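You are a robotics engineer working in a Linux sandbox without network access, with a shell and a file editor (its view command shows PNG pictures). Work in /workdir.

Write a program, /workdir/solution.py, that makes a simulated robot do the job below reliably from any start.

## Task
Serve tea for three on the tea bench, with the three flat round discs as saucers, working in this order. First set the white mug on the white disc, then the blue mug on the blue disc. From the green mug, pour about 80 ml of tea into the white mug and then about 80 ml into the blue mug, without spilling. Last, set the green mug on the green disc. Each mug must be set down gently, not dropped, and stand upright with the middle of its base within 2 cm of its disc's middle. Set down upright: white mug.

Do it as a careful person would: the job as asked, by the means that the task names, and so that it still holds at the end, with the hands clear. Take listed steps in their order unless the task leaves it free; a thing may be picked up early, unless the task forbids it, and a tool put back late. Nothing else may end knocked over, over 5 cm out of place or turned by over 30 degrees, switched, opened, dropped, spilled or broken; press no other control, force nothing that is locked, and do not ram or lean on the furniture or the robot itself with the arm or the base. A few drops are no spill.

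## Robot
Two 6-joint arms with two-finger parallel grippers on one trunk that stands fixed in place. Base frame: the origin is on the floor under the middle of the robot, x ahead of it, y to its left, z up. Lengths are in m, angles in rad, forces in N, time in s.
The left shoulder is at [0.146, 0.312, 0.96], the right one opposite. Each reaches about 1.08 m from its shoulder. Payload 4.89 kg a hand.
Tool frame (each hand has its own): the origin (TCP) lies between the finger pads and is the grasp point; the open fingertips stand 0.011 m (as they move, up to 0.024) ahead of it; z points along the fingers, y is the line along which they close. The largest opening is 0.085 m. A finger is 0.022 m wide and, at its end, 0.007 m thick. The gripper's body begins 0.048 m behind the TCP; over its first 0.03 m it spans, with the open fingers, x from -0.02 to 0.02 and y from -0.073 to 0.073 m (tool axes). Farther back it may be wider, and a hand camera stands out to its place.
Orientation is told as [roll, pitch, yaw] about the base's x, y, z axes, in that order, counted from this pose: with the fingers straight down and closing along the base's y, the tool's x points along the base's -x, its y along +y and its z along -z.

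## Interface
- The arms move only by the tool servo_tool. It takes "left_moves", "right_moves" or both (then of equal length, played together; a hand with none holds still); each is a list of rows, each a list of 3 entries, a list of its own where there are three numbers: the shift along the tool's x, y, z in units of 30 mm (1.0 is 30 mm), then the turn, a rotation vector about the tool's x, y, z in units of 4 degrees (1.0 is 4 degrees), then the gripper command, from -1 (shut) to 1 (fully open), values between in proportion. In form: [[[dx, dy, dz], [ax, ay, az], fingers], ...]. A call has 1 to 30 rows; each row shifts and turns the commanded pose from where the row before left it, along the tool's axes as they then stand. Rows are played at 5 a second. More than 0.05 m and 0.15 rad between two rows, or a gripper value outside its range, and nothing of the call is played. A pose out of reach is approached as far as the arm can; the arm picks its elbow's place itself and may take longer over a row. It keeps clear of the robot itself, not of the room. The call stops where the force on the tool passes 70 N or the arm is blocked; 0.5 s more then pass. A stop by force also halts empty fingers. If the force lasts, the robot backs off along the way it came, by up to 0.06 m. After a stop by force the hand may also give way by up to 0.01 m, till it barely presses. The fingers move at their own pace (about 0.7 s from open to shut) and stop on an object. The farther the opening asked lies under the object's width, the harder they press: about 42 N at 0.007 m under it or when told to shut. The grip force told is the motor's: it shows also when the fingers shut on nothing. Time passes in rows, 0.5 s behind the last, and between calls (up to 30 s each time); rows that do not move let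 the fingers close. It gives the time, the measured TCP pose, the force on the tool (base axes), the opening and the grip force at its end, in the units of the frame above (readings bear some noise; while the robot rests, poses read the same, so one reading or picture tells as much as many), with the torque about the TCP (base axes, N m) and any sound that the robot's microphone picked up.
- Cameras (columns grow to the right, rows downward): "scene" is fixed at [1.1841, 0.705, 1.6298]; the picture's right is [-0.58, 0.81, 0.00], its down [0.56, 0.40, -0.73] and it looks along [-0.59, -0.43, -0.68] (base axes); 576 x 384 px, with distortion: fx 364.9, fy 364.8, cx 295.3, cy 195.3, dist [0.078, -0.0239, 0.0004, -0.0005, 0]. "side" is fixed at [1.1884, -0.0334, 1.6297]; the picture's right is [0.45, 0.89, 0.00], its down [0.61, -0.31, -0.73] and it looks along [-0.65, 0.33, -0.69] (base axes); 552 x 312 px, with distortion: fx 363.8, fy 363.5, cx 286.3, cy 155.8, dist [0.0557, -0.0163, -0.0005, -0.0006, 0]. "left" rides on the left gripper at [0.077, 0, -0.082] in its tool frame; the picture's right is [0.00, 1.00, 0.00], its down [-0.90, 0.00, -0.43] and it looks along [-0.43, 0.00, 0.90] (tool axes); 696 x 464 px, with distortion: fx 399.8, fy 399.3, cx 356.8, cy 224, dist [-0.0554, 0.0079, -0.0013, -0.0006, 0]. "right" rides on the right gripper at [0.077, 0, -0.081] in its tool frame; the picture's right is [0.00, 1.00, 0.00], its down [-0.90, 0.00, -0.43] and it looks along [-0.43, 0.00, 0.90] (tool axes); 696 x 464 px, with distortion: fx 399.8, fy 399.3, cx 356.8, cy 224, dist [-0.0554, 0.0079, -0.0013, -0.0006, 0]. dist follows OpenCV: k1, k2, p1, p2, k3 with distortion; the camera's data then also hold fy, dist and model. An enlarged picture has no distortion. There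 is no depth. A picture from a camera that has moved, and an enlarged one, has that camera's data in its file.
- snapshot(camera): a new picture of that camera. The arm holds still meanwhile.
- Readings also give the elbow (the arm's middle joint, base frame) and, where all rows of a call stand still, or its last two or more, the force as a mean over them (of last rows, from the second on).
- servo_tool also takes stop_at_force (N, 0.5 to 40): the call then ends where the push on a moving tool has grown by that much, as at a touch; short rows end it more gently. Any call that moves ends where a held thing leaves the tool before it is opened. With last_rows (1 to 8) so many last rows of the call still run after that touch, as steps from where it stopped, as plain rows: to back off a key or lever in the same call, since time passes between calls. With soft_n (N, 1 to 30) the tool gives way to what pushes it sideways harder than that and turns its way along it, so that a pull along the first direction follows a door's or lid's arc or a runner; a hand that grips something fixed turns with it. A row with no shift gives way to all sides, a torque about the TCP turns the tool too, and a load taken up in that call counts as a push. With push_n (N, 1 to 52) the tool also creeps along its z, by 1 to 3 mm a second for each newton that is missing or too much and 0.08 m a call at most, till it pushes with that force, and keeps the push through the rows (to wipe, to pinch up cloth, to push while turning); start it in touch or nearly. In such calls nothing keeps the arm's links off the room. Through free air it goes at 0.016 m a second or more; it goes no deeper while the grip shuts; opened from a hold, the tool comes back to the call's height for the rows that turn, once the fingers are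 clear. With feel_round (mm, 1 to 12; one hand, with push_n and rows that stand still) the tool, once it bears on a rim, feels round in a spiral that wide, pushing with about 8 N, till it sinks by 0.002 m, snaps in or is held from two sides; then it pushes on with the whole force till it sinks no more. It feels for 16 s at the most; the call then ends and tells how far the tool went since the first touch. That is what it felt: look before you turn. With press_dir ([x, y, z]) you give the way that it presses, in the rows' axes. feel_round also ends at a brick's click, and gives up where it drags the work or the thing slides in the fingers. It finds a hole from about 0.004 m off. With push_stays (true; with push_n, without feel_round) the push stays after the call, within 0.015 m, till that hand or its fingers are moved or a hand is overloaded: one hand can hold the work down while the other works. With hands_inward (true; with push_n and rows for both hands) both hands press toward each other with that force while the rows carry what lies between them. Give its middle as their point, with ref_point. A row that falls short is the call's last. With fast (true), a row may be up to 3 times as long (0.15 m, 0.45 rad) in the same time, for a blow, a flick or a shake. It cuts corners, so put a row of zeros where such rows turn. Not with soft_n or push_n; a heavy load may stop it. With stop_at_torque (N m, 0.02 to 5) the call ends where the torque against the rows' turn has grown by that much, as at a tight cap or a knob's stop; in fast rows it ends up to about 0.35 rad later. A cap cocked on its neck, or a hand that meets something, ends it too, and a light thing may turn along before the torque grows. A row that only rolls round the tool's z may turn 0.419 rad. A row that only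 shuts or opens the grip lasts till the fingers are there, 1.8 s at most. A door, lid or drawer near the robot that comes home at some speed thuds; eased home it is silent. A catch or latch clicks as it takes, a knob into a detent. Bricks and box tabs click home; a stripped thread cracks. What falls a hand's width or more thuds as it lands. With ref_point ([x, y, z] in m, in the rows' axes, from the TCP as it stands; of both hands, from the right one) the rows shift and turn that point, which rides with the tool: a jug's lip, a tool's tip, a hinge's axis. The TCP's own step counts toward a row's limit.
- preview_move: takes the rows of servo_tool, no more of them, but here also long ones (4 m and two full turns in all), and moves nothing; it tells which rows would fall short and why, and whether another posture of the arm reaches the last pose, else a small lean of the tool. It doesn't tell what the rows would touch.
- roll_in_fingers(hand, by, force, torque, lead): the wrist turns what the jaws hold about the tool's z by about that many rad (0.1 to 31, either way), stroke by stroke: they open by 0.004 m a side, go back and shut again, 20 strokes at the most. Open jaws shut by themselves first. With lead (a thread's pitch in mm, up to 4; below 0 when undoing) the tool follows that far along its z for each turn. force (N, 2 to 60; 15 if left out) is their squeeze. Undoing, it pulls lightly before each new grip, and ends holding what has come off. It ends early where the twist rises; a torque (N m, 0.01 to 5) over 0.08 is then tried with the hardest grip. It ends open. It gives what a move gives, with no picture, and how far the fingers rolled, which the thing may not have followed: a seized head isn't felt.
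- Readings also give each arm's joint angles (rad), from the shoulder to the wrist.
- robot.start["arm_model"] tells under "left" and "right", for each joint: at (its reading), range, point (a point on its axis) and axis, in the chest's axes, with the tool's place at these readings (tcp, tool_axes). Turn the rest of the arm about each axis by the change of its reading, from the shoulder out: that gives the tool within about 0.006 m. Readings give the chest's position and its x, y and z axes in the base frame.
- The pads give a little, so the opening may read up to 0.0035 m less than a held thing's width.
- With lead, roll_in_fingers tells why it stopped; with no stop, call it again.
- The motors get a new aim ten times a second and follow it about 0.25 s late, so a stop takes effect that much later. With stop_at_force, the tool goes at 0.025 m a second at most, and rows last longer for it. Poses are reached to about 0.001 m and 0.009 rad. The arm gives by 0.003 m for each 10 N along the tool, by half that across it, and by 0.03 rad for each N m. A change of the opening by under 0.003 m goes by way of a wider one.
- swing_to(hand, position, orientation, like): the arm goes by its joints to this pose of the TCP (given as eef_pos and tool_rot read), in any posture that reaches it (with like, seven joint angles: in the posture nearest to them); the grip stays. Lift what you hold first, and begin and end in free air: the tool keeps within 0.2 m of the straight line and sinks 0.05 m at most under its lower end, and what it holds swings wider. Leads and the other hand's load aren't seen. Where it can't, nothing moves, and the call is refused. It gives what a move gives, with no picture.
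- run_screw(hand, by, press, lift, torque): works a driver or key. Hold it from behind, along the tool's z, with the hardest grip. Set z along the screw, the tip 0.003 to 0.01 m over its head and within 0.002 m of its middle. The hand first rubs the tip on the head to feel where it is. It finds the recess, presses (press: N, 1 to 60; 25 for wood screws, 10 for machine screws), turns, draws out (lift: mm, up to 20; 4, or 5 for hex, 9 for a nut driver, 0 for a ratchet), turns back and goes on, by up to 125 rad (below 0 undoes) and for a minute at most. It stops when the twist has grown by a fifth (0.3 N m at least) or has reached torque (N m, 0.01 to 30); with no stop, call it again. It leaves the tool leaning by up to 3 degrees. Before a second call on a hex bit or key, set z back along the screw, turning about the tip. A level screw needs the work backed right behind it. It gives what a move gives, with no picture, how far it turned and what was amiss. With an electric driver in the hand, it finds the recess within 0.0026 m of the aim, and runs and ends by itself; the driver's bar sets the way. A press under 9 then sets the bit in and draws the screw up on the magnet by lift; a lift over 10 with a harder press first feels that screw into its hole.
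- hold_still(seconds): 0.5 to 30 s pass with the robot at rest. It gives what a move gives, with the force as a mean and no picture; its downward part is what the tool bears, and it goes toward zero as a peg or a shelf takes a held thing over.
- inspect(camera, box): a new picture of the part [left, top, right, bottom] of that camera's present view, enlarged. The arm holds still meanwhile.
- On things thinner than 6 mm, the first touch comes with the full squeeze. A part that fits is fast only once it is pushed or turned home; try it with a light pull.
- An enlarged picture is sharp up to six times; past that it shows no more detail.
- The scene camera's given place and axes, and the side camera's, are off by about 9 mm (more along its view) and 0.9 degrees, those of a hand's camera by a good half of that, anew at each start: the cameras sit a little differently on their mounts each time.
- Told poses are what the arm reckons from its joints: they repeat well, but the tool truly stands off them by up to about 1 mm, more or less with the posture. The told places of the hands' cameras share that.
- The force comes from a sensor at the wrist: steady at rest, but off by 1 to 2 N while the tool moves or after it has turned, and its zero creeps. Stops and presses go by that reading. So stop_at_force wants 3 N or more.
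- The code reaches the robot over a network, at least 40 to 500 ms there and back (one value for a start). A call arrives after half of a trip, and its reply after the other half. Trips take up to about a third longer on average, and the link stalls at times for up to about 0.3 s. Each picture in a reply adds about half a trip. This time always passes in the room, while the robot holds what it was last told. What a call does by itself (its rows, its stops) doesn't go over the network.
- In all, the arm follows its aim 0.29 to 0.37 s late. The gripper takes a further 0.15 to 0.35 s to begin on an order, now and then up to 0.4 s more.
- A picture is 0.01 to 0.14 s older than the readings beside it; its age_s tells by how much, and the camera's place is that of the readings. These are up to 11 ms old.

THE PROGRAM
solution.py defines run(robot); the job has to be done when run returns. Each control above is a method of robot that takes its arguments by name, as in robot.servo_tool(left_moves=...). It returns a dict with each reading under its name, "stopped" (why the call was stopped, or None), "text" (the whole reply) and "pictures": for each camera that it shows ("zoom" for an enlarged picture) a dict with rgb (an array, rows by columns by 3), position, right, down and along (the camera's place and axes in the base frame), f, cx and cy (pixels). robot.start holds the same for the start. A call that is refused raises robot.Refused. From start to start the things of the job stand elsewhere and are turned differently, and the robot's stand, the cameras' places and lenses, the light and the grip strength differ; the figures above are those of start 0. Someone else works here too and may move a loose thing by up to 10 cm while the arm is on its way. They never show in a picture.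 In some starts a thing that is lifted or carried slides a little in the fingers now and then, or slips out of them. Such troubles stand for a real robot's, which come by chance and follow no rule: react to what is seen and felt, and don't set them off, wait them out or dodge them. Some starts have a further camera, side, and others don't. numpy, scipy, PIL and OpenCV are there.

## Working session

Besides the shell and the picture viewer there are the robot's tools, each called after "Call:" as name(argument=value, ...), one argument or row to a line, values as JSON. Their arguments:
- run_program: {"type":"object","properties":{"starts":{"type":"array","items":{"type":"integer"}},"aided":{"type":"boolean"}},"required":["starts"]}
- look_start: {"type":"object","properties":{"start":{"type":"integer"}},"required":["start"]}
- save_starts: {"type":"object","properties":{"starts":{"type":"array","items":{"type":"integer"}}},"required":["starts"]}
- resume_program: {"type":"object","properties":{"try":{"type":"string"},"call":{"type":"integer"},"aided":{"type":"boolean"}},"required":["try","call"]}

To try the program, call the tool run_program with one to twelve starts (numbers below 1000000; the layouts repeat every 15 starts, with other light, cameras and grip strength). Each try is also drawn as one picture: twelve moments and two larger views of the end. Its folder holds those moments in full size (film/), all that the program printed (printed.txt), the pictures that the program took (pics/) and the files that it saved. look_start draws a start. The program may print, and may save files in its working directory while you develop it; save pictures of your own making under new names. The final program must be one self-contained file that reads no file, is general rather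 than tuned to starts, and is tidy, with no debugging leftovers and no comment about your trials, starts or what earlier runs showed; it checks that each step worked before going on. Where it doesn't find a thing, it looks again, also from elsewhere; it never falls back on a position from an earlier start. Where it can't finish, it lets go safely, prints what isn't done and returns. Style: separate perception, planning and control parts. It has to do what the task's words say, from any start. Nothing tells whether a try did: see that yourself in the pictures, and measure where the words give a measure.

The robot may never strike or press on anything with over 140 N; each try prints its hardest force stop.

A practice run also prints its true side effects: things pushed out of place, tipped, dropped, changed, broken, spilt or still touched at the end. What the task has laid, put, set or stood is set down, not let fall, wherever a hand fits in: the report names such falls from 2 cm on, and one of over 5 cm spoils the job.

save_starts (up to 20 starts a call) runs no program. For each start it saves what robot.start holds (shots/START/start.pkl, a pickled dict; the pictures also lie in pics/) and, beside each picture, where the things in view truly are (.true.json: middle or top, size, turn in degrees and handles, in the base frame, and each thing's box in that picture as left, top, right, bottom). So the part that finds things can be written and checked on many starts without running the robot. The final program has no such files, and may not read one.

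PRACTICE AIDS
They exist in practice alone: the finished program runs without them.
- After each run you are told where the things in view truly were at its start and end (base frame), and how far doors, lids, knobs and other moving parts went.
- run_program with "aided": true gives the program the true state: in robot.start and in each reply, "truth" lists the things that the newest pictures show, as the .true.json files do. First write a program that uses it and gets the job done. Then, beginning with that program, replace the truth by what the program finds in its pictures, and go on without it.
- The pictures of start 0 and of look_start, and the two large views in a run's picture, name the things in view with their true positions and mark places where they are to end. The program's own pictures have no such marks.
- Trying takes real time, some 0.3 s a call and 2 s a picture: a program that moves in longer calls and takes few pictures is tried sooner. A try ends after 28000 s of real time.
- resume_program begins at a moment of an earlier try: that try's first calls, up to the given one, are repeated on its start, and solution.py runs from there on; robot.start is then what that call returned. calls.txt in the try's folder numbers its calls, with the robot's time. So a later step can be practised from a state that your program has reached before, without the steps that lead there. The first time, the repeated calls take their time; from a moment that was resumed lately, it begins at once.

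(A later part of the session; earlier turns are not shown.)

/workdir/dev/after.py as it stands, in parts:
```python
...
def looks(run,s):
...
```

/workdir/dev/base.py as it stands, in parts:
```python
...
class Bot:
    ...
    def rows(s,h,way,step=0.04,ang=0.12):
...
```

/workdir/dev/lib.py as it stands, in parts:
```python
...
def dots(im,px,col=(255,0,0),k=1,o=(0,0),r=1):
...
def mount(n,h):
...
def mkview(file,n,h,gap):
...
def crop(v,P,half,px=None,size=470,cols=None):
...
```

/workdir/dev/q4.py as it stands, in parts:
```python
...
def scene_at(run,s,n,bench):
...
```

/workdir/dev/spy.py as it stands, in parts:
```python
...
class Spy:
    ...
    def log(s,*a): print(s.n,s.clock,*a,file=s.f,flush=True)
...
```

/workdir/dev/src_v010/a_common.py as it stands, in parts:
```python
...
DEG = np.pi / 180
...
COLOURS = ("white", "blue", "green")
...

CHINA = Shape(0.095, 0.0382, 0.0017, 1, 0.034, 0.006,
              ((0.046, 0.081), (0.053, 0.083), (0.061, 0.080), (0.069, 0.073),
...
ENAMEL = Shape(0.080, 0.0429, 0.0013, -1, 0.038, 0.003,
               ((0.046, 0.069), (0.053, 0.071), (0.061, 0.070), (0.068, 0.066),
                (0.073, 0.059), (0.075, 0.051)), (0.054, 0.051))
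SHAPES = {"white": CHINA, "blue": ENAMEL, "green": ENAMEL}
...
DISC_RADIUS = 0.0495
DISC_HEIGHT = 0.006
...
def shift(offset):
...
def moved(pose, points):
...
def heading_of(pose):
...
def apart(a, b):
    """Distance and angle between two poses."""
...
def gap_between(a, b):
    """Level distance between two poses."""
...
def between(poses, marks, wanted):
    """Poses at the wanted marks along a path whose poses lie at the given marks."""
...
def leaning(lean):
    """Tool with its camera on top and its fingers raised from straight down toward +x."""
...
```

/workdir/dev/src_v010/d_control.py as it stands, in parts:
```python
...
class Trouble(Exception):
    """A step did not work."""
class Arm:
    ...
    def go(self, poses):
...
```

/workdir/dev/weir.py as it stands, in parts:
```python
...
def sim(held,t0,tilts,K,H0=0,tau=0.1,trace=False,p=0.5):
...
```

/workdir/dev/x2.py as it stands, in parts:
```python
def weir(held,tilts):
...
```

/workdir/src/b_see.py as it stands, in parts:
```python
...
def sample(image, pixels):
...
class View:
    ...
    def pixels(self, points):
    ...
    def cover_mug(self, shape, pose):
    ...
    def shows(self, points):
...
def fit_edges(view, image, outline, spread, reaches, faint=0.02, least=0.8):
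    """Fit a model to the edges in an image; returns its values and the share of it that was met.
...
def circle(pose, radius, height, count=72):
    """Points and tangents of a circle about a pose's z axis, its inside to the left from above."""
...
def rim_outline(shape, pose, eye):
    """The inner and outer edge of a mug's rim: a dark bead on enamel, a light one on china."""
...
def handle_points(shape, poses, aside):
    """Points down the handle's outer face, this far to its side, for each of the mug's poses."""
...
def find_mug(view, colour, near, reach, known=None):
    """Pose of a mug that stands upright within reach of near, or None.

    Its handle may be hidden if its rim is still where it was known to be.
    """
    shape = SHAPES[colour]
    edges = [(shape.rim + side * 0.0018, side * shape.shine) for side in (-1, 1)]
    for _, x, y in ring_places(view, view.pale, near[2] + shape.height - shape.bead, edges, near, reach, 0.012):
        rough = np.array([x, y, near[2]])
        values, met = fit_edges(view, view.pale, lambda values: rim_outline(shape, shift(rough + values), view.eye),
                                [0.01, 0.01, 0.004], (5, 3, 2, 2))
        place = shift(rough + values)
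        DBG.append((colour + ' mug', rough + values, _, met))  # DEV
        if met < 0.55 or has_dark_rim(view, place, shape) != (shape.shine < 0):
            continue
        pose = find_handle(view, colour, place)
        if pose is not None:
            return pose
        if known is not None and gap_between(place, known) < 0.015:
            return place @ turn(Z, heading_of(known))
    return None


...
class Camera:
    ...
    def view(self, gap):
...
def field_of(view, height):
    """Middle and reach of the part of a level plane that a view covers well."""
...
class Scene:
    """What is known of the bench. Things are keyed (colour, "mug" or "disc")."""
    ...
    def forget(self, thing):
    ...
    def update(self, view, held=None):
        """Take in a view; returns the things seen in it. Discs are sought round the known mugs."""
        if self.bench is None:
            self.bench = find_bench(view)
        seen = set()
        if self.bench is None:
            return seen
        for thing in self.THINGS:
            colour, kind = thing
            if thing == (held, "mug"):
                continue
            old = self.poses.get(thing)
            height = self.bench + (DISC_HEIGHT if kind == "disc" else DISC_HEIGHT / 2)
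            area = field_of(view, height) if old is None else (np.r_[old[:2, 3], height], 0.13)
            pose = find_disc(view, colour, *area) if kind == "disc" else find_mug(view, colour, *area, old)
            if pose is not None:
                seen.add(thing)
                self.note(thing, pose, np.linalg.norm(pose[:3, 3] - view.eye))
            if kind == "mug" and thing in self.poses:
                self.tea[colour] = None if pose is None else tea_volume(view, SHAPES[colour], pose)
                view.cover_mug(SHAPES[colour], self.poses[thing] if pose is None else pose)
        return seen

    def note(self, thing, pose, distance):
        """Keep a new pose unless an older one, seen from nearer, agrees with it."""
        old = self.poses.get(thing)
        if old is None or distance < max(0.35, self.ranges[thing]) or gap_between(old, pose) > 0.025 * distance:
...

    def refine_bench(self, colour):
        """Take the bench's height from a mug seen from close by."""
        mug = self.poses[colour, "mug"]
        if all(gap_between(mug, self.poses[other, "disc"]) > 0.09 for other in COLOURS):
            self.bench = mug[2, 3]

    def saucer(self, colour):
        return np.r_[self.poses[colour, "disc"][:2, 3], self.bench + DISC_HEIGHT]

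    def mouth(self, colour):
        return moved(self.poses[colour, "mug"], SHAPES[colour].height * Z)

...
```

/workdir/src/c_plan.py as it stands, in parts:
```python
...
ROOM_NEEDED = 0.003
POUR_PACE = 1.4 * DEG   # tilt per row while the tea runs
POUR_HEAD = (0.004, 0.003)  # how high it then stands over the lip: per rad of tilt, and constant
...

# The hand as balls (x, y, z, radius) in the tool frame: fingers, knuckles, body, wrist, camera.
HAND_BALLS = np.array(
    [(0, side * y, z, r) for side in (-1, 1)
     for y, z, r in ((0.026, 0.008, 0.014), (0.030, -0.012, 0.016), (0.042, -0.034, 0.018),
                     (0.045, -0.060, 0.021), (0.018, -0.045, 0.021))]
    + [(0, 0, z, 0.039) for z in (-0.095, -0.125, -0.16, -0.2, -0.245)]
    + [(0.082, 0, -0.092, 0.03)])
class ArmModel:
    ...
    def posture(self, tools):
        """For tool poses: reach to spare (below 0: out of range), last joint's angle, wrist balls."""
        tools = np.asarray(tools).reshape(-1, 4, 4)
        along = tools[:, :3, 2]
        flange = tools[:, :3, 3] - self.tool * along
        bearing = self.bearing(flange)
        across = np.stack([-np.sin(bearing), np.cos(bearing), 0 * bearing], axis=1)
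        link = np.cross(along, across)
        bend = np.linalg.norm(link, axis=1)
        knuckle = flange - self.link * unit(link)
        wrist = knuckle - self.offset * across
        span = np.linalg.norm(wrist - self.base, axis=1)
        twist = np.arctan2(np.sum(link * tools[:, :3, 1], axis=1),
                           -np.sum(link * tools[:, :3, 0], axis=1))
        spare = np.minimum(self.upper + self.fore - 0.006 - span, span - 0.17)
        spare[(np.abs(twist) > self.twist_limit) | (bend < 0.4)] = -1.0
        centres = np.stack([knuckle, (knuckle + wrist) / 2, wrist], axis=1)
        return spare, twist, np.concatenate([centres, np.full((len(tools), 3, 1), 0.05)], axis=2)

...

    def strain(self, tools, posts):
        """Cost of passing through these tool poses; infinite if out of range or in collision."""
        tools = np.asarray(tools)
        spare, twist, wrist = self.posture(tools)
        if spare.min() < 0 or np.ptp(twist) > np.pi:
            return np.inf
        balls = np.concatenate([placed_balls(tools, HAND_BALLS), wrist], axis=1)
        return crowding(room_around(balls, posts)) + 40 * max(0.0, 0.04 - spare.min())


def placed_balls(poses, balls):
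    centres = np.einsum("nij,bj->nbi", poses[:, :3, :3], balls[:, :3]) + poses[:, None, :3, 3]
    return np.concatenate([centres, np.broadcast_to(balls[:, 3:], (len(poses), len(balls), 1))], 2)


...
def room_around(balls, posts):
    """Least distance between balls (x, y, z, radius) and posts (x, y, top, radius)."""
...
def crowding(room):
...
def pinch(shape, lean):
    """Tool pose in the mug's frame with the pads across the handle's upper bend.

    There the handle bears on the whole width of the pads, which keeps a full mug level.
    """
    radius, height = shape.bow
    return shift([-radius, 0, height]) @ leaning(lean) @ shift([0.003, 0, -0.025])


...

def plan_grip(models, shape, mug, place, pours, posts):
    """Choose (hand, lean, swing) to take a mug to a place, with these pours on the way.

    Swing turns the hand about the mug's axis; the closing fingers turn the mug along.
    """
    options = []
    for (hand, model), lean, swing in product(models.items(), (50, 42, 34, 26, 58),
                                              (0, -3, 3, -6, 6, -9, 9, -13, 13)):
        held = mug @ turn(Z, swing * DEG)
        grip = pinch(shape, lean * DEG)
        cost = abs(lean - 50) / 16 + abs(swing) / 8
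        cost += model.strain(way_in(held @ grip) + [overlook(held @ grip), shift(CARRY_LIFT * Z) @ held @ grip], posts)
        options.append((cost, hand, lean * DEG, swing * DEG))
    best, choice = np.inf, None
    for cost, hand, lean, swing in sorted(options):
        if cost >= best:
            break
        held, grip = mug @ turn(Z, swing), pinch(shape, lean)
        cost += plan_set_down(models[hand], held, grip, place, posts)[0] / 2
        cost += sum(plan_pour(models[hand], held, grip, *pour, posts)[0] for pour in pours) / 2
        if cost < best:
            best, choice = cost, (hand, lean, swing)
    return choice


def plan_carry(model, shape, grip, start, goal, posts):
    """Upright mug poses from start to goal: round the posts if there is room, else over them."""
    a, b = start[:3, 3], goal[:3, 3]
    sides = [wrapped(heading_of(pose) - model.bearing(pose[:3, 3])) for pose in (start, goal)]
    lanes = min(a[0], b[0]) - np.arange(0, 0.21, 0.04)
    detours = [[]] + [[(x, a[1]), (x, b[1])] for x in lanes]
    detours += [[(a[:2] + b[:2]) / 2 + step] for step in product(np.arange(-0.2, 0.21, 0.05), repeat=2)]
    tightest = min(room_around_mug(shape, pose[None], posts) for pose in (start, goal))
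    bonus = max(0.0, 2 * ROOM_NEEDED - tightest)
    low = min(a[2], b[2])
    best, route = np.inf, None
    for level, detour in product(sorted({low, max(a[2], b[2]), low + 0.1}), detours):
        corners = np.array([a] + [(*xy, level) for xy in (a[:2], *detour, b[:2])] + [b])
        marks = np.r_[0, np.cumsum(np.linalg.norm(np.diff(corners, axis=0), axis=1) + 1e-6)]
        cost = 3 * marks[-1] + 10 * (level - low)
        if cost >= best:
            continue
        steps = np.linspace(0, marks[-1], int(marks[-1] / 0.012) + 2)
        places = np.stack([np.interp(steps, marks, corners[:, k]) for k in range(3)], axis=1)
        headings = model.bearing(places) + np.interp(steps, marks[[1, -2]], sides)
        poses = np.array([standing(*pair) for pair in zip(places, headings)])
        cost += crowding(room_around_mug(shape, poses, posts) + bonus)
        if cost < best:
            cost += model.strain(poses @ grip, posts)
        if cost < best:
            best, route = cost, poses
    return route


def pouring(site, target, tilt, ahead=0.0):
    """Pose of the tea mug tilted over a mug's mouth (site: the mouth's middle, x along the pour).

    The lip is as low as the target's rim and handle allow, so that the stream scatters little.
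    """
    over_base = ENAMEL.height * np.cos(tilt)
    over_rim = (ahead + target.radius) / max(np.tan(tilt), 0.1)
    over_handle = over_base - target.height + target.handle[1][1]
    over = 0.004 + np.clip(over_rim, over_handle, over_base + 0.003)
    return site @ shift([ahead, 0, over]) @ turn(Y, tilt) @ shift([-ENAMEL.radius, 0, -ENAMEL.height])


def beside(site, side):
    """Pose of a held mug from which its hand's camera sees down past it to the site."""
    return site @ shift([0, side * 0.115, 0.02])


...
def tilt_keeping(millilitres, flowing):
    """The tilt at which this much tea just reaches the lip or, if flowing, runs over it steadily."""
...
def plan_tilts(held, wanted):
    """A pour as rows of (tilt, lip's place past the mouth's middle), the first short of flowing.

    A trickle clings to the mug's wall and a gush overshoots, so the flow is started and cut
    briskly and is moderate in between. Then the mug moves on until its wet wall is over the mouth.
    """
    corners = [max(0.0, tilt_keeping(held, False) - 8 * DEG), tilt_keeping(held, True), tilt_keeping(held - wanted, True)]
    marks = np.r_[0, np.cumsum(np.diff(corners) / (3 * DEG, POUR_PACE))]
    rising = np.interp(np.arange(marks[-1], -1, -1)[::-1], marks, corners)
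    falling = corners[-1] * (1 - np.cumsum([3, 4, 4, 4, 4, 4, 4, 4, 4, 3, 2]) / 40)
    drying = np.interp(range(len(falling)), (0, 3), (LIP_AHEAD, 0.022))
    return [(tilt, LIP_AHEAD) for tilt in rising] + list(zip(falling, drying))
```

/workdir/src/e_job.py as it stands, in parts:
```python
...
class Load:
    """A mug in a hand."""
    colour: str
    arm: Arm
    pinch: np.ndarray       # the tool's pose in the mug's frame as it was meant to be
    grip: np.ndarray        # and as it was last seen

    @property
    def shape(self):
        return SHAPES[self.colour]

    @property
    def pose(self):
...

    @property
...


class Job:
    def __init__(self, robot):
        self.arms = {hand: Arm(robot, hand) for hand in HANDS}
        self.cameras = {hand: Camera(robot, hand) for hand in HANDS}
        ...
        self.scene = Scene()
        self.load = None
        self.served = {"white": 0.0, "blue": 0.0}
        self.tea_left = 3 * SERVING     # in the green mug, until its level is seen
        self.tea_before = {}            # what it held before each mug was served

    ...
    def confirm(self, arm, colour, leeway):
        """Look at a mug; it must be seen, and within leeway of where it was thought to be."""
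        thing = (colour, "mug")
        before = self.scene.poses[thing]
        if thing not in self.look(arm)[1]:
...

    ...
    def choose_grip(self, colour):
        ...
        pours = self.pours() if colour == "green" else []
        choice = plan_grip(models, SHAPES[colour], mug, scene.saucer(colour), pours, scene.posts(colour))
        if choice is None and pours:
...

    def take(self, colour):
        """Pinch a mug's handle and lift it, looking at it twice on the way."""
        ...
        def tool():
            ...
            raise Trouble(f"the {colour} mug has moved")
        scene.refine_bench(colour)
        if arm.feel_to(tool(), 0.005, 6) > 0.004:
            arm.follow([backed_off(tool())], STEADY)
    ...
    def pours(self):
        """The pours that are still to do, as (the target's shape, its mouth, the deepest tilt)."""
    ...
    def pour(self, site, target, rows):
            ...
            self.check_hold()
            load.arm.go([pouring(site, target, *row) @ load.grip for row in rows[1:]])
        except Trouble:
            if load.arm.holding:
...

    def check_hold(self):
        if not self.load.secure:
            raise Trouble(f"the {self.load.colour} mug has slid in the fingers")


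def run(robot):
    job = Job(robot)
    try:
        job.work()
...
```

```bash
cd /workdir/dev && cat > q5.py <<'E'
from q4 import *
ims=[]
for run,n in (('012',11),('012',22)):
    sc,r,v=scene_at(run,5,n,0.8029); DBG.clear(); print(sc.update(v)); print([d for d in DBG if isinstance(d,tuple)])
    im=v.picture['rgb'].copy(); im[v.free==0]//=2; ims.append(dots(im,v.pixels(handle_points(ENAMEL,[sc.poses['green','mug']],0.009)[0])))
cv2.imwrite('/workdir/pics/m.png',ims[0][...,::-1])
E
python q5.py
```

```text
set()
[('blue mug', array([0.97, 0.33, 0.81]), np.float32(0.52441615), np.float32(0.3732639)), ('blue mug', array([0.98, 0.41, 0.8 ]), np.float32(0.23536918), np.float32(0.112847224)), ('blue mug', array([0.92, 0.37, 0.81]), np.float32(0.21120717), np.float32(0.08615769)), ('green mug', array([0.95, 0.49, 0.8 ]), np.float32(0.4394652), np.float64(0.41006016731262207)), ('green mug', array([1.04, 0.62, 0.81]), np.float32(0.21810773), np.float32(0.15430602)), ('green mug', array([1.04, 0.55, 0.81]), np.float32(0.18699485), np.float32(0.12152778)), ('green mug', array([0.95, 0.57, 0.81]), np.float32(0.18637489), np.float64(0.13987459076775444))]
set()
[('blue mug', array([0.97, 0.33, 0.81]), np.float32(0.5601318), np.float32(0.39930555)), ('blue mug', array([0.92, 0.37, 0.8 ]), np.float32(0.21147102), np.float32(0.10588334)), ('blue mug', array([0.98, 0.41, 0.8 ]), np.float32(0.20540327), np.float32(0.09407955)), ('green mug', array([0.94, 0.49, 0.81]), np.float32(0.51072276), np.float64(0.3272615803612603)), ('green mug', array([1.04, 0.62, 0.81]), np.float32(0.20176096), np.float32(0.15675415)), ('green mug', array([1.04, 0.55, 0.81]), np.float32(0.19740346), np.float32(0.1388889)), ('green mug', array([0.96, 0.57, 0.81]), np.float32(0.18038179), np.float64(0.12869860066307914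)), ('green mug', array([0.97, 0.41, 0.81]), np.float32(0.15773872), np.float32(0.052083336)), ('green mug', array([0.96, 0.61, 0.81]), np.float32(0.15414374), np.float32(0.08700163))]
```

View /workdir/pics/m.png

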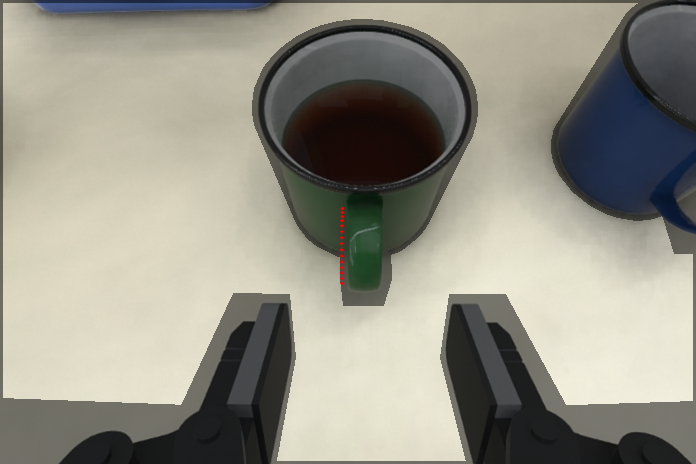

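```bash
cd /workdir && cat > dev/ed.py <<'E'
class F:
    def __init__(s,p): s.p='/workdir/src/'+p; s.s=open(s.p).read()
    def __enter__(s): return s
    def __exit__(s,*e):
        if e[0] is None: open(s.p,'w').write(s.s)
    def rep(s,a,b):
        assert s.s.count(a)==1,(a,s.s.count(a)); s.s=s.s.replace(a,b)
    def span(s,a,b,new):
        i=s.s.index(a); j=s.s.index(b,i) if b else len(s.s); s.s=s.s[:i]+new+s.s[j:]
E
cd dev && python - <<'E'
from ed import F
with F('c_plan.py') as f:
    f.span('POUR_PACE =','\n# The hand as balls','''SNAP_PACE = 7 * DEG     # tilt per row at the start and the end of a pour
POUR_PACE = 2.2 * DEG   # and while the tea runs
POUR_HEAD = (0.004, 0.003)  # how high it then stands over the lip: per rad of tilt, and constant
''')
    f.span('    corners = [max(0.0, tilt_keeping',None,'''    brink = max(0.0, tilt_keeping(held, False) - 8 * DEG)
    corners = [brink, tilt_keeping(held, True), tilt_keeping(held - wanted, True)]
    marks = np.r_[0, np.cumsum(np.diff(corners) / (SNAP_PACE, POUR_PACE))]
    rising = np.interp(np.arange(marks[-1], -1, -1)[::-1], marks, corners)
    falling = np.r_[np.arange(corners[-1] - SNAP_PACE, 3 * DEG, -SNAP_PACE), 3 * DEG, 0]
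    onward = np.interp(range(len(falling)), (0, 1, 2), (0.005, 0.02, 0.025))
    return [(tilt, 0.0) for tilt in rising] + list(zip(falling, onward))
''')
    f.rep('''    return shift([-radius, 0, height]) @ leaning(lean) @ shift([0.003, 0, -0.025])''','''    upward = 0.011 - 0.018 * np.sin(78 * DEG - lean)
    return shift([-radius, 0, height]) @ leaning(lean) @ shift([upward, 0, -0.025])''')
    f.span('    def strain(','\n\ndef placed_balls','''    def strain(self, tools, posts, slack=0.0):
        """Cost of passing through these tool poses; infinite if out of range or in collision.

        Slack, up to 1, gives up the safety margins, for a move that has to begin at their edge.
        """
        tools = np.asarray(tools)
        spare, twist, wrist = self.posture(tools)
        spare_twist = self.twist_limit - np.abs(twist).max()
        if min(spare.min() / 0.012, spare_twist / 0.05) < -slack or np.ptp(twist) > np.pi:
            return np.inf
        balls = np.concatenate([placed_balls(tools, HAND_BALLS), wrist], axis=1)
        return (crowding(room_around(balls, posts) + 0.005 * slack)
                + 40 * max(0.0, 0.04 - spare.min()) + 10 * max(0.0, 0.03 - spare_twist))
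''')
    f.rep("        spare[(np.abs(twist) > self.twist_limit) | (bend < 0.4)] = -1.0","        spare[bend < 0.4] = -1.0")
    f.rep("            cost += model.strain(poses @ grip, posts)\n","            cost += model.strain(poses @ grip, posts, slack=1.0)\n")
with F('b_see.py') as f:
    f.rep('''        values, met = fit_edges(view, view.pale, lambda values: rim_outline(shape, shift(rough + values), view.eye),
                                [0.01, 0.01, 0.004], (5, 3, 2, 2))''','''        widest = max(5, 0.006 * view.picture["f"] / np.linalg.norm(rough - view.eye))
        values, met = fit_edges(view, view.pale, lambda values: rim_outline(shape, shift(rough + values), view.eye),
                                [0.01, 0.01, 0.004], (widest, 0.7 * widest, 3, 2, 2))''')
    f.rep('''            height = self.bench + (DISC_HEIGHT if kind == "disc" else DISC_HEIGHT / 2)
            area = field_of(view, height) if old is None else (np.r_[old[:2, 3], height], 0.13)
''','''            height = self.bench + self.step_under(thing)
            area = field_of(view, height) if old is None else (np.r_[old[:2, 3], height], 0.13)
''')
    f.rep('''self.poses[thing] if pose is None else pose)
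        return seen
''','''self.poses[thing] if pose is None else pose)
        if seen:
            self.bench = np.average([pose[2, 3] - self.step_under(thing) for thing, pose in self.poses.items()],
                                    weights=[self.ranges[thing] ** -4 for thing in self.poses])
        return seen
''')
    f.span('    def refine_bench','    def saucer','''    def step_under(self, thing):
        """How far a thing's pose should lie over the bench: a disc's top, or a mug's base."""
        pose = self.poses.get(thing)
        on_disc = pose is not None and any(kind == "disc" and gap_between(pose, disc) < DISC_RADIUS
                                           for (_, kind), disc in self.poses.items())
        return DISC_HEIGHT if on_disc or thing[1] == "disc" else 0.0

''')
with F('e_job.py') as f:
    f.rep("        scene.refine_bench(colour)\n","")
E
sed -n '/^def find_disc/,/^def handle_points/p' ../src/b_see.py
cat > weir2.py <<'E'
from weir import *
import weir
for hd in ((0.004,0.004),(0.004,0.0045),(0.004,0.005),(0.0035,0.0053)):
    weir.POUR_HEAD=hd; o=[]
    for h,w in ((220,80),(140,80),(150,15),(75,15)):
        r=np.array(plan_tilts(h,w)); a=(h,r[0,0],r[1:,0],0.62,0.001); o.append((round(h-sim(*a,p=2)),round(float(r[:,0].max()/DEG),1),len(r)))
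    print(hd,o)
print((np.array(plan_tilts(220,80))[:,0]/DEG).round())
E
python weir2.py
cat > reg.py <<'E'
# replay logged looks with perturbed priors
from after import *
rng=np.random.default_rng(0); bad=0; tot=0
def rmount(run,s,h):
    if s<20: return mount(s,h)
for d in sorted(sum([glob.glob(f'/workdir/runs/{r}_start*') for r in sys.argv[1:]],[])):
    run,s=d.split('/')[-1].split('_start'); s=int(s); R,L=looks(run,s)
    if run=='011' and s in (2,8,9): R=R[:30]
    for r in R[2:]:
        v=mkview(r['file'],s,r['hand'],r['gap']); T={tuple(k.split()):np.array(p) for k,p in r['poses'].items()}
        if r['held']: v.cover_mug(SHAPES[r['held']],v.tool@np.linalg.inv(r['grip']))
        vis={k:v.shows(circle(p,0.047,SHAPES[k[0]].height)[0]).mean() for k,p in T.items() if k[1]=='mug' and k[0]!=r['held']}
        sc=Scene(); sc.bench=0.8+rng.uniform(-.007,.007); b0=sc.bench
        sc.poses={k:shift(np.r_[rng.normal(size=2)*0.002,0])@p for k,p in T.items()}; sc.ranges={k:9. for k in T}
        seen=sc.update(v,r['held'])
        for k in T:
            if k in seen:
                e,a=apart(sc.poses[k],T[k]); tot+=1; dist=np.linalg.norm(T[k][:3,3]-v.eye)
                if e>0.002+0.012*dist or (k[1]=='mug' and a>7*DEG): print(run,s,r['n'],k,'err',(sc.poses[k][:3,3]-T[k][:3,3])*1000,round(a/DEG),round(dist,2))
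            elif vis.get(k,0)>0.85: print(run,s,r['n'],k,'MISS',round(vis[k],2),round(b0,4),round(np.linalg.norm(T[k][:3,3]-v.eye),2))
print(tot)
E
(python reg.py 010 012 > /tmp/r1.txt 2>&1 &) ; time python reg.py 011 > /tmp/r2.txt 2>&1; cat /tmp/r1.txt /tmp/r2.txt | head -60
```

```text
def find_disc(view, colour, near, reach, leeway=0.002):
    """Pose of a disc's top within reach of near, and within about leeway of its height; or None."""
    image = view.tint(colour)
    for _, x, y in ring_places(view, image, near[2], [(DISC_RADIUS, 1)], near, reach, 0.006):
        rough = np.array([x, y, near[2]])
        values, met = fit_edges(view, image, lambda values: circle(shift(rough + values), DISC_RADIUS, 0),
                                [0.01, 0.01, leeway], (4, 2, 2), faint=0.012, least=0.45)
        pose = shift(rough + values)
        if met > 0.62 and is_disc(view, colour, pose):
            return pose
    return None


def handle_points(shape, poses, aside):
(0.004, 0.004) [(75, 56.4, 19), (83, 73.8, 24), (14, 57.3, 14), (19, 73.8, 18)]
(0.004, 0.0045) [(78, 57.0, 19), (85, 74.5, 24), (16, 57.9, 14), (21, 74.5, 18)]
(0.004, 0.005) [(81, 57.6, 19), (88, 75.2, 24), (18, 58.5, 14), (23, 75.2, 18)]
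(0.0035, 0.0053) [(80, 57.3, 19), (86, 74.7, 24), (18, 58.2, 14), (22, 74.7, 18)]
[27. 30. 37. 44. 46. 49. 51. 53. 55. 57. 50. 43. 36. 29. 22. 15.  8.  3.  0.]
010 2 13 ('white', 'mug') MISS 0.96 0.8051 0.25
010 2 53 ('white', 'disc') err [-2.53  5.93  4.25] 0 0.42
010 2 72 ('white', 'disc') err [-2.07 -7.83 -6.52] 0 0.31
010 2 114 ('green', 'mug') err [ 0.35 -0.15  2.09] 13 0.53
010 8 75 ('blue', 'disc') err [-1.64  1.77  6.19] 0 0.31
010 8 75 ('white', 'disc') err [-2.62  5.77  5.59] 0 0.42
010 8 81 ('blue', 'disc') err [-1.73  1.84  6.58] 0 0.31
010 8 81 ('white', 'disc') err [-2.16  5.81  6.05] 0 0.42
012 0 25 ('green', 'disc') err [ 18.06 -13.6    8.59] 0 0.38
012 0 27 ('green', 'disc') err [13.22  2.52  2.93] 0 0.38
012 10 43 ('white', 'disc') err [ 0.55 -4.56 -6.38] 0 0.49
012 11 20 ('white', 'disc') err [ 1.36  2.43 -4.75] 0 0.2
012 11 31 ('green', 'disc') err [ 1.29 -2.43 -4.17] 0 0.23
012 15 25 ('green', 'disc') err [-2.15 -7.33  3.82] 0 0.37
012 15 27 ('green', 'disc') err [-1.85 -9.03  4.46] 0 0.37
363
011 0 38 ('green', 'disc') err [ 2.56  2.38 -4.27] 0 0.29
011 0 66 ('blue', 'disc') err [-5.2   6.02  7.58] 0 0.32
011 1 49 ('white', 'disc') err [-3.39  5.22  2.69] 0 0.38
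011 1 92 ('white', 'disc') err [-1.44 -5.26  6.9 ] 0 0.54
011 12 13 ('white', 'mug') MISS 1.0 0.7966 0.26
011 12 41 ('blue', 'disc') err [ 0.43  1.16 -5.86] 0 0.31
011 12 73 ('white', 'disc') err [ 0.32 -2.35 -7.31] 0 0.33
011 3 44 ('green', 'disc') err [-2.88 -3.98  4.01] 0 0.35
011 3 44 ('white', 'disc') err [-3.08  3.    4.26] 0 0.32
011 3 81 ('green', 'mug') err [-1.21  1.24  1.25] 13 0.54
011 4 32 ('green', 'mug') err [  6.01   9.05 -11.19] 0 0.34
011 4 71 ('blue', 'disc') err [ 1.46 -1.66 -6.47] 0 0.31
011 4 81 ('green', 'mug') err [ 0.49 -0.72  2.59] 9 0.54
011 5 29 ('blue', 'mug') MISS 1.0 0.795 0.24
011 6 37 ('white', 'disc') err [ 1.7  -3.47 -4.99] 0 0.27
011 6 48 ('green', 'disc') err [-0.56  0.67  5.77] 0 0.3
011 6 64 ('white', 'mug') MISS 1.0 0.7983 0.37
011 6 70 ('white', 'mug') MISS 1.0 0.7995 0.37
011 9 23 ('green', 'disc') err [-5.54  1.04  3.19] 0 0.33
511
real	0m35.679s
user	0m35.059s
sys	0m0.191s
```

```bash
cd /workdir/dev && sed -i 's/^POUR_HEAD = (0.004, 0.003)  #/POUR_HEAD = (0.0035, 0.0056)  #/' ../src/c_plan.py && cat > q5.py <<'E'
from q4 import *
ims=[]
for a in sys.argv[1:]:
    run,s,n,c,k=a.split(':'); s=int(s); n=int(n)
    sc,r,v=scene_at(run,s,n,0.8); DBG.clear(); sc.ranges={k:9. for k in sc.poses}; old=sc.poses[c,k]
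    if r['held']: v.cover_mug(SHAPES[r['held']],v.tool@np.linalg.inv(r['grip']))
    seen=sc.update(v,r['held']); print(a,(c,k) in seen,old[:3,3]*1000,sc.poses[c,k][:3,3]*1000); print([(d[0],d[1],round(float(d[2]),2),round(float(d[3]),2)) for d in DBG if isinstance(d,tuple) and d[0].startswith(c)][:3])
    z=SHAPES[c].height*(k=='mug'); ims.append(crop(v,old[:3,3]+z*Z,0.08,[v.pixels(circle(sc.poses[c,k],0.0495 if k=='disc' else SHAPES[c].radius,z,24)[0])],size=330))
cv2.imwrite('/workdir/pics/m.png',np.hstack(ims)[...,::-1])
E
python q5.py 011:6:64:white:mug 012:0:25:green:disc 012:15:27:green:disc 011:4:32:green:mug
```

```text
011:6:64:white:mug False [687.89 -30.68 805.95] [687.89 -30.68 805.95]
[('white mug', array([ 0.69, -0.04,  0.8 ]), 0.41, 0.44), ('white mug', array([0.65, 0.03, 0.8 ]), 0.23, 0.21), ('white mug', array([0.63, 0.01, 0.8 ]), 0.18, 0.12)]
012:0:25:green:disc True [654.28 503.16 804.81] [668.52 503.16 808.35]
[('green disc', array([0.67, 0.5 , 0.81]), 0.38, 0.04)]
012:15:27:green:disc True [655.85 506.09 805.85] [653.71 498.84 809.55]
[('green disc', array([0.65, 0.5 , 0.81]), 0.39, 0.02)]
011:4:32:green:mug True [911.4  686.81 800.84] [911.41 686.86 800.8 ]
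[('green mug', array([0.91, 0.69, 0.8 ]), 0.45, 0.75), ('green handle', array([0.91, 0.69, 0.8 ]), 0.46, 1.0)]
```

View /workdir/pics/m.png

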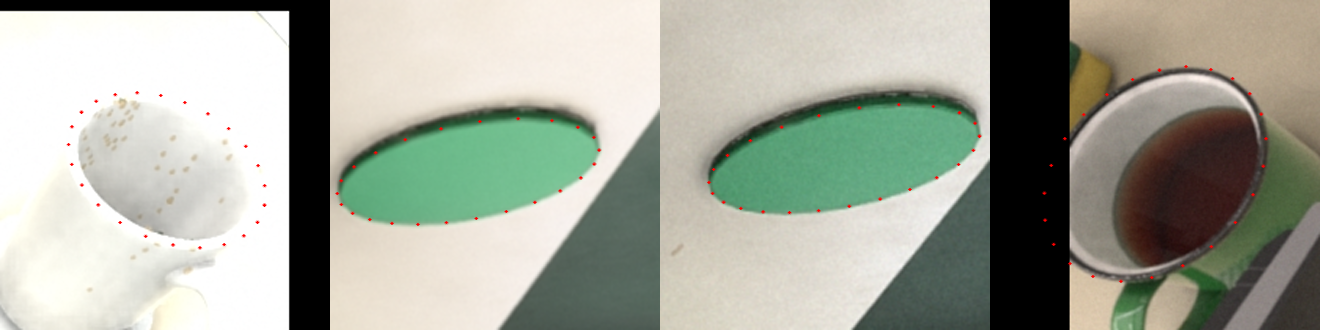

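```bash
cd /workdir/dev && python - <<'E'
from ed import F
with F('a_common.py') as f:
    f.rep("0.034, 0.006,","0.034, 0.004,")
with F('b_see.py') as f:
    f.rep('''        if met < 0.55 or has_dark_rim''','''        glare = np.mean(sample(view.rgb[..., 2], view.pixels(circle(place, shape.radius + 0.002, shape.height)[0])) > 248)
        if met < 0.55 - 0.25 * glare or has_dark_rim''')
    f.rep('''    Its handle may be hidden if its rim is still where it was known to be.''','''    Its rim's outer edge may be lost in glare, and its handle may be hidden if the rim is
    still where it was known to be.''')
    f.rep('''        return moved(self.poses[colour, "mug"], SHAPES[colour].height * Z)''','''        thing = (colour, "mug")
        return np.r_[self.poses[thing][:2, 3], self.bench + self.step_under(thing) + SHAPES[colour].height]''')
with F('c_plan.py') as f:
    f.rep('''    over = 0.004 + np.clip(over_rim, over_handle, over_base + 0.003)
''','''    over = np.clip(over_rim, over_handle, over_base + 0.003) + np.interp(tilt, (0, 30 * DEG), (0.03, 0.004))
''')
    f.rep("    The lip is as low as the target's rim and handle allow, so that the stream scatters little.","    As it tilts, its lip comes as low as the target's rim and handle allow, to keep the stream short.")
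    f.rep("side * 0.115, 0.02])","side * 0.115, 0.03])")
    f.rep("def plan_grip(models, shape, mug, place, pours, posts):","def plan_grip(models, shape, mug, place, pours, posts, attempt):")
    f.rep('''the closing fingers turn the mug along.
    """
''','''the closing fingers turn the mug along.
    Later attempts favour other leans, for another view and another hold.
    """
    favourite = (50, 50, 42, 58, 34)[attempt % 5]
''')
    f.rep("cost = abs(lean - 50) / 16","cost = abs(lean - favourite) / 16")
with F('e_job.py') as f:
    f.span('\n    @property\n    def secure','\n\nclass Job','')
    f.rep('''        self.load = None
        self.served''','''        self.load = None
        self.attempts = dict.fromkeys(COLOURS, 0)
        self.served''')
    f.span('''        choice = plan_grip(models, SHAPES[colour], mug, scene.saucer''','''    def take(''','''        attempt = self.attempts[colour]
        self.attempts[colour] += 1
        shape, posts = SHAPES[colour], scene.posts(colour)
        choice = plan_grip(models, shape, mug, scene.saucer(colour), pours, posts, attempt)
        if choice is None and pours:
            choice = plan_grip(models, shape, mug, mug[:3, 3], pours[:1], posts, attempt)
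        if choice is None:
            scene.forget((colour, "mug"))
            raise Trouble(f"no hand can get at the {colour} mug's handle")
        return choice

''')
    f.rep('''            load.arm.go([pouring(site, target, *row) @ load.grip for row in rows[1:]])
''','''            poses = [pouring(site, target, *row) @ load.grip for row in rows]
            load.arm.go([*between([load.arm.pose, poses[0]], [0, 1], (0.15, 0.4, 0.7, 0.9)), *poses])
''')
    f.span('    def check_hold','\n\ndef run(','''    def check_hold(self):
        """A mug that has slid far is gripped anew; more is put up with if it keeps on sliding."""
        load = self.load
        distance, angle = apart(load.pinch, load.grip)
        if max(distance / 0.008, angle / (14 * DEG)) > max(1, self.attempts[load.colour] / 2):
            raise Trouble(f"the {load.colour} mug has slid in the fingers")
''')
E
for s in 3 4 5 6 11 12; do python - $s <<'E'
import sys,re
L=open(f'/workdir/runs/011_start{sys.argv[1]}/log.txt').read().split('\n')
for i,l in enumerate(L):
    if 'truth' in l and i>6 and ('gap 0.047' in L[i-1] or 'gap 0.08' in L[i-1] or 'gap 0.047' in L[i-2]): print(sys.argv[1],l[:80])
E
done; grep -B3 -A2 -m3 -E "^(11|12|29|30|31|32) .*LOOK" ../runs/011_start6/log.txt | cut -c1-140 | grep -E "LOOK|truth"
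```

```text
3 9 19.8       truth mug [1.095, -0.119, 0.847] -178.0 0
4 28 57.4       truth enamel mug [0.953, 0.521, 0.84] -180.0 0
5 28 60.0       truth enamel mug [0.923, 0.363, 0.84] 172.0 0
11 13 33.5       truth mug [0.796, -0.025, 0.847] 179.0 0
12 12 32.0       truth mug [0.815, -0.124, 0.848] -177.0 0
31 76.1   LOOK bench 0.7997 bd[701 262 805] bm[735 154 799] wd[688 -29 806] wm[687 -28 806] {}
33 79.1   LOOK bench 0.7997 bd[701 262 805] bm[735 154 799] wd[688 -29 805] {}
```

```bash
cd /workdir/dev && grep -E "LOOK|truth" ../runs/011_start6/log.txt | sed -n '7,26p' | cut -c1-140; python - <<'E'
import json,glob
for n in (0,2,4):
    T={}
    for f in glob.glob(f'/workdir/shots/{n}/pics/*.true.json'):
        j=json.load(open(f)); j=j if isinstance(j,list) else j.get('things',j)
        for t in j: T[t['name']]=t
    print(n,[(k,t.get('centre') or t.get('top'),t.get('size')) for k,t in T.items() if not any(w in k for w in('mug','disc','drawer','lid'))])
E
cat dry2.py | head -30
```

```text
3 6.4   LOOK bench 0.8004 bd[703 262 807] bm[735 154 802] gd[675 452 805] gm[822 512 804] {'green': 214.9}
6 14.3   LOOK bench 0.8004 bd[701 262 806] bm[733 152 803] gd[675 452 805] wd[688 -30 806] wm[1010 -133  802] {}
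8 19.1   LOOK bench 0.8004 wm[1012 -133  799] {}
10 22.0   LOOK bench 0.8004 wm[1012 -134  800] {}
13 29.8       truth mug [0.993, -0.134, 0.866] 179.0 1
14 29.8   LOOK bench 0.7997 {}
15 35.3       truth mug [0.67, -0.031, 0.866] 177.0 1
16 35.3   LOOK bench 0.7997 {}
17 37.8       truth mug [0.67, -0.029, 0.865] 177.0 1
18 40.2       truth mug [0.669, -0.029, 0.854] 177.0 1
21 44.3   LOOK bench 0.7997 bm[731 151 802] wd[687 -30 806] wm[687 -27 806] {}
26 59.8   LOOK bench 0.7997 bd[704 260 806] bm[737 151 800] gd[675 451 806] {}
31 76.1   LOOK bench 0.7997 bd[701 262 805] bm[735 154 799] wd[688 -29 806] wm[687 -28 806] {}
33 79.1   LOOK bench 0.7997 bd[701 262 805] bm[735 154 799] wd[688 -29 805] {}
36 87.5       truth enamel mug [0.721, 0.153, 0.86] 179.0 1
37 87.5   LOOK bench 0.7993 bd[702 262 805] wd[688 -29 805] {}
38 91.0       truth enamel mug [0.686, 0.261, 0.859] -178.0 0
39 91.0   LOOK bench 0.7993 gd[673 453 805] {}
41 96.1       truth enamel mug [0.686, 0.262, 0.846] -178.0 0
44 100.1   LOOK bench 0.7993 bd[701 263 805] bm[700 265 805] gd[673 453 804] {}
0 []
2 []
4 []
import sys,pickle,numpy as np,json,glob,os; sys.path.insert(0,'/workdir'); sys.path.insert(0,'/workdir/dev')
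from base import *
def truth(n):
    seen={}
    for f in sorted(glob.glob(f'/workdir/shots/{n}/pics/*.true.json'),key=lambda f:-len(json.load(open(f))['things'])):
        for o in json.load(open(f))['things']:
            o.pop('box',None); seen[json.dumps(o)]=o
    return list(seen.values())
class Fake:
    class Refused(Exception): pass
    def __init__(s,n):
        s.start=pickle.load(open(f'/workdir/shots/{n}/start.pkl','rb')); s.start['truth']=truth(n); s.cur={k:v for k,v in s.start.items()}
        s.k={h:Kin(s.start,h) for h in('left','right')}; s.q={h:s.k[h].at for h in s.k}; s.P={h:pose(s.start,h) for h in s.k}
    def servo_tool(s,**kw):
        s.cur=dict(s.cur)
        for h in s.k:
            p,R=s.P[h]
            rows=kw.get(h+'_moves',[]); assert len(rows)<=30
            for dd,a,g in rows:
                roll=np.abs(dd).max()==0 and a[0]==0==a[1]
                assert np.linalg.norm(dd)*.03<=0.05 and np.radians(np.linalg.norm(a)*4)<=(0.419 if roll else 0.15),(dd,a)
                p=p+R@np.array(dd)*0.03; R=R@Rot.from_rotvec(np.radians(a)*4).as_matrix()
                q,ok=s.k[h].ik(p,R,s.q[h]); s.q[h]=q
                if not ok or (q<s.k[h].rng[:,0]).any() or (q>s.k[h].rng[:,1]).any(): print('  BAD',h,p.round(3),q.round(2),ok)
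                s.cur['clock']=round(s.cur['clock']+0.2,1)
            s.P[h]=p,R
            s.cur[h+'_eef_pos']=p.tolist(); s.cur[h+'_tool_rot']=rpy(R).tolist(); s.cur[h+'_joint angles']=np.insert(s.q[h],2,0).round(2)
        s.cur['clock']+=0.7
        return s.cur
    def snapshot(s,**k): return s.start
```

```bash
cd /workdir/dev && cat > q6.py <<'E'
from after import *
for d in sorted(sum([glob.glob(f'/workdir/runs/{r}_start*') for r in sys.argv[1:]],[])):
    run,s=d.split('/')[-1].split('_start'); s=int(s); R,L=looks(run,s)
    for a,b in zip(R,R[1:]):
        for k in a['poses']:
            if k in b['poses'] and k.split()[0] not in (a['held'],b['held']) and 'mug' in k:
                A,B=np.array(a['poses'][k]),np.array(b['poses'][k])
                if apart(A,B)[1]>6*DEG and apart(A,B)[0]<0.02: print(run,s,b['n'],k,round(heading_of(A)/DEG),round(heading_of(B)/DEG),end=' | ')
E
python q6.py 010 011 012; echo; sed -i 's/^    z=SHAPES.*/    z=SHAPES[c].height*(k=="mug"); ims.append(crop(v,old[:3,3]+z*Z-0.02*X,0.08,[v.pixels(circle(sc.poses[c,k],0.0495 if k=="disc" else SHAPES[c].radius,z,24)[0]),v.pixels(handle_points(SHAPES[c],[sc.poses[c,k]],0)[0])],size=330))/' q5.py;  python q5.py 011:6:21:blue:mug 011:3:81:green:mug 010:2:114:green:mug
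```

```text
011 6 21 blue mug -1 26 | 011 6 26 blue mug 26 -1 | 012 5 14 green mug 0 11 | 012 5 16 green mug 11 0 | 
011:6:21:blue:mug True [730.95 150.81 801.71] [731.22 151.   801.49]
[('blue mug', array([0.73, 0.15, 0.8 ]), 0.83, 0.65), ('blue handle', array([0.73, 0.15, 0.8 ]), 0.43, 25.5)]
011:3:81:green:mug True [650.69 474.59 805.5 ] [649.39 475.89 807.1 ]
[('green mug', array([0.65, 0.48, 0.81]), 0.75, 0.92), ('green handle', array([0.65, 0.48, 0.81]), 0.53, 348.0), ('green disc', array([0.65, 0.47, 0.81]), 0.33, 0.0)]
010:2:114:green:mug True [644.86 583.79 806.64] [645.13 583.59 809.23]
[('green mug', array([0.65, 0.58, 0.81]), 0.65, 0.87), ('green handle', array([0.65, 0.58, 0.81]), 0.47, 357.5), ('green disc', array([0.64, 0.58, 0.81]), 0.3, 0.0)]
```

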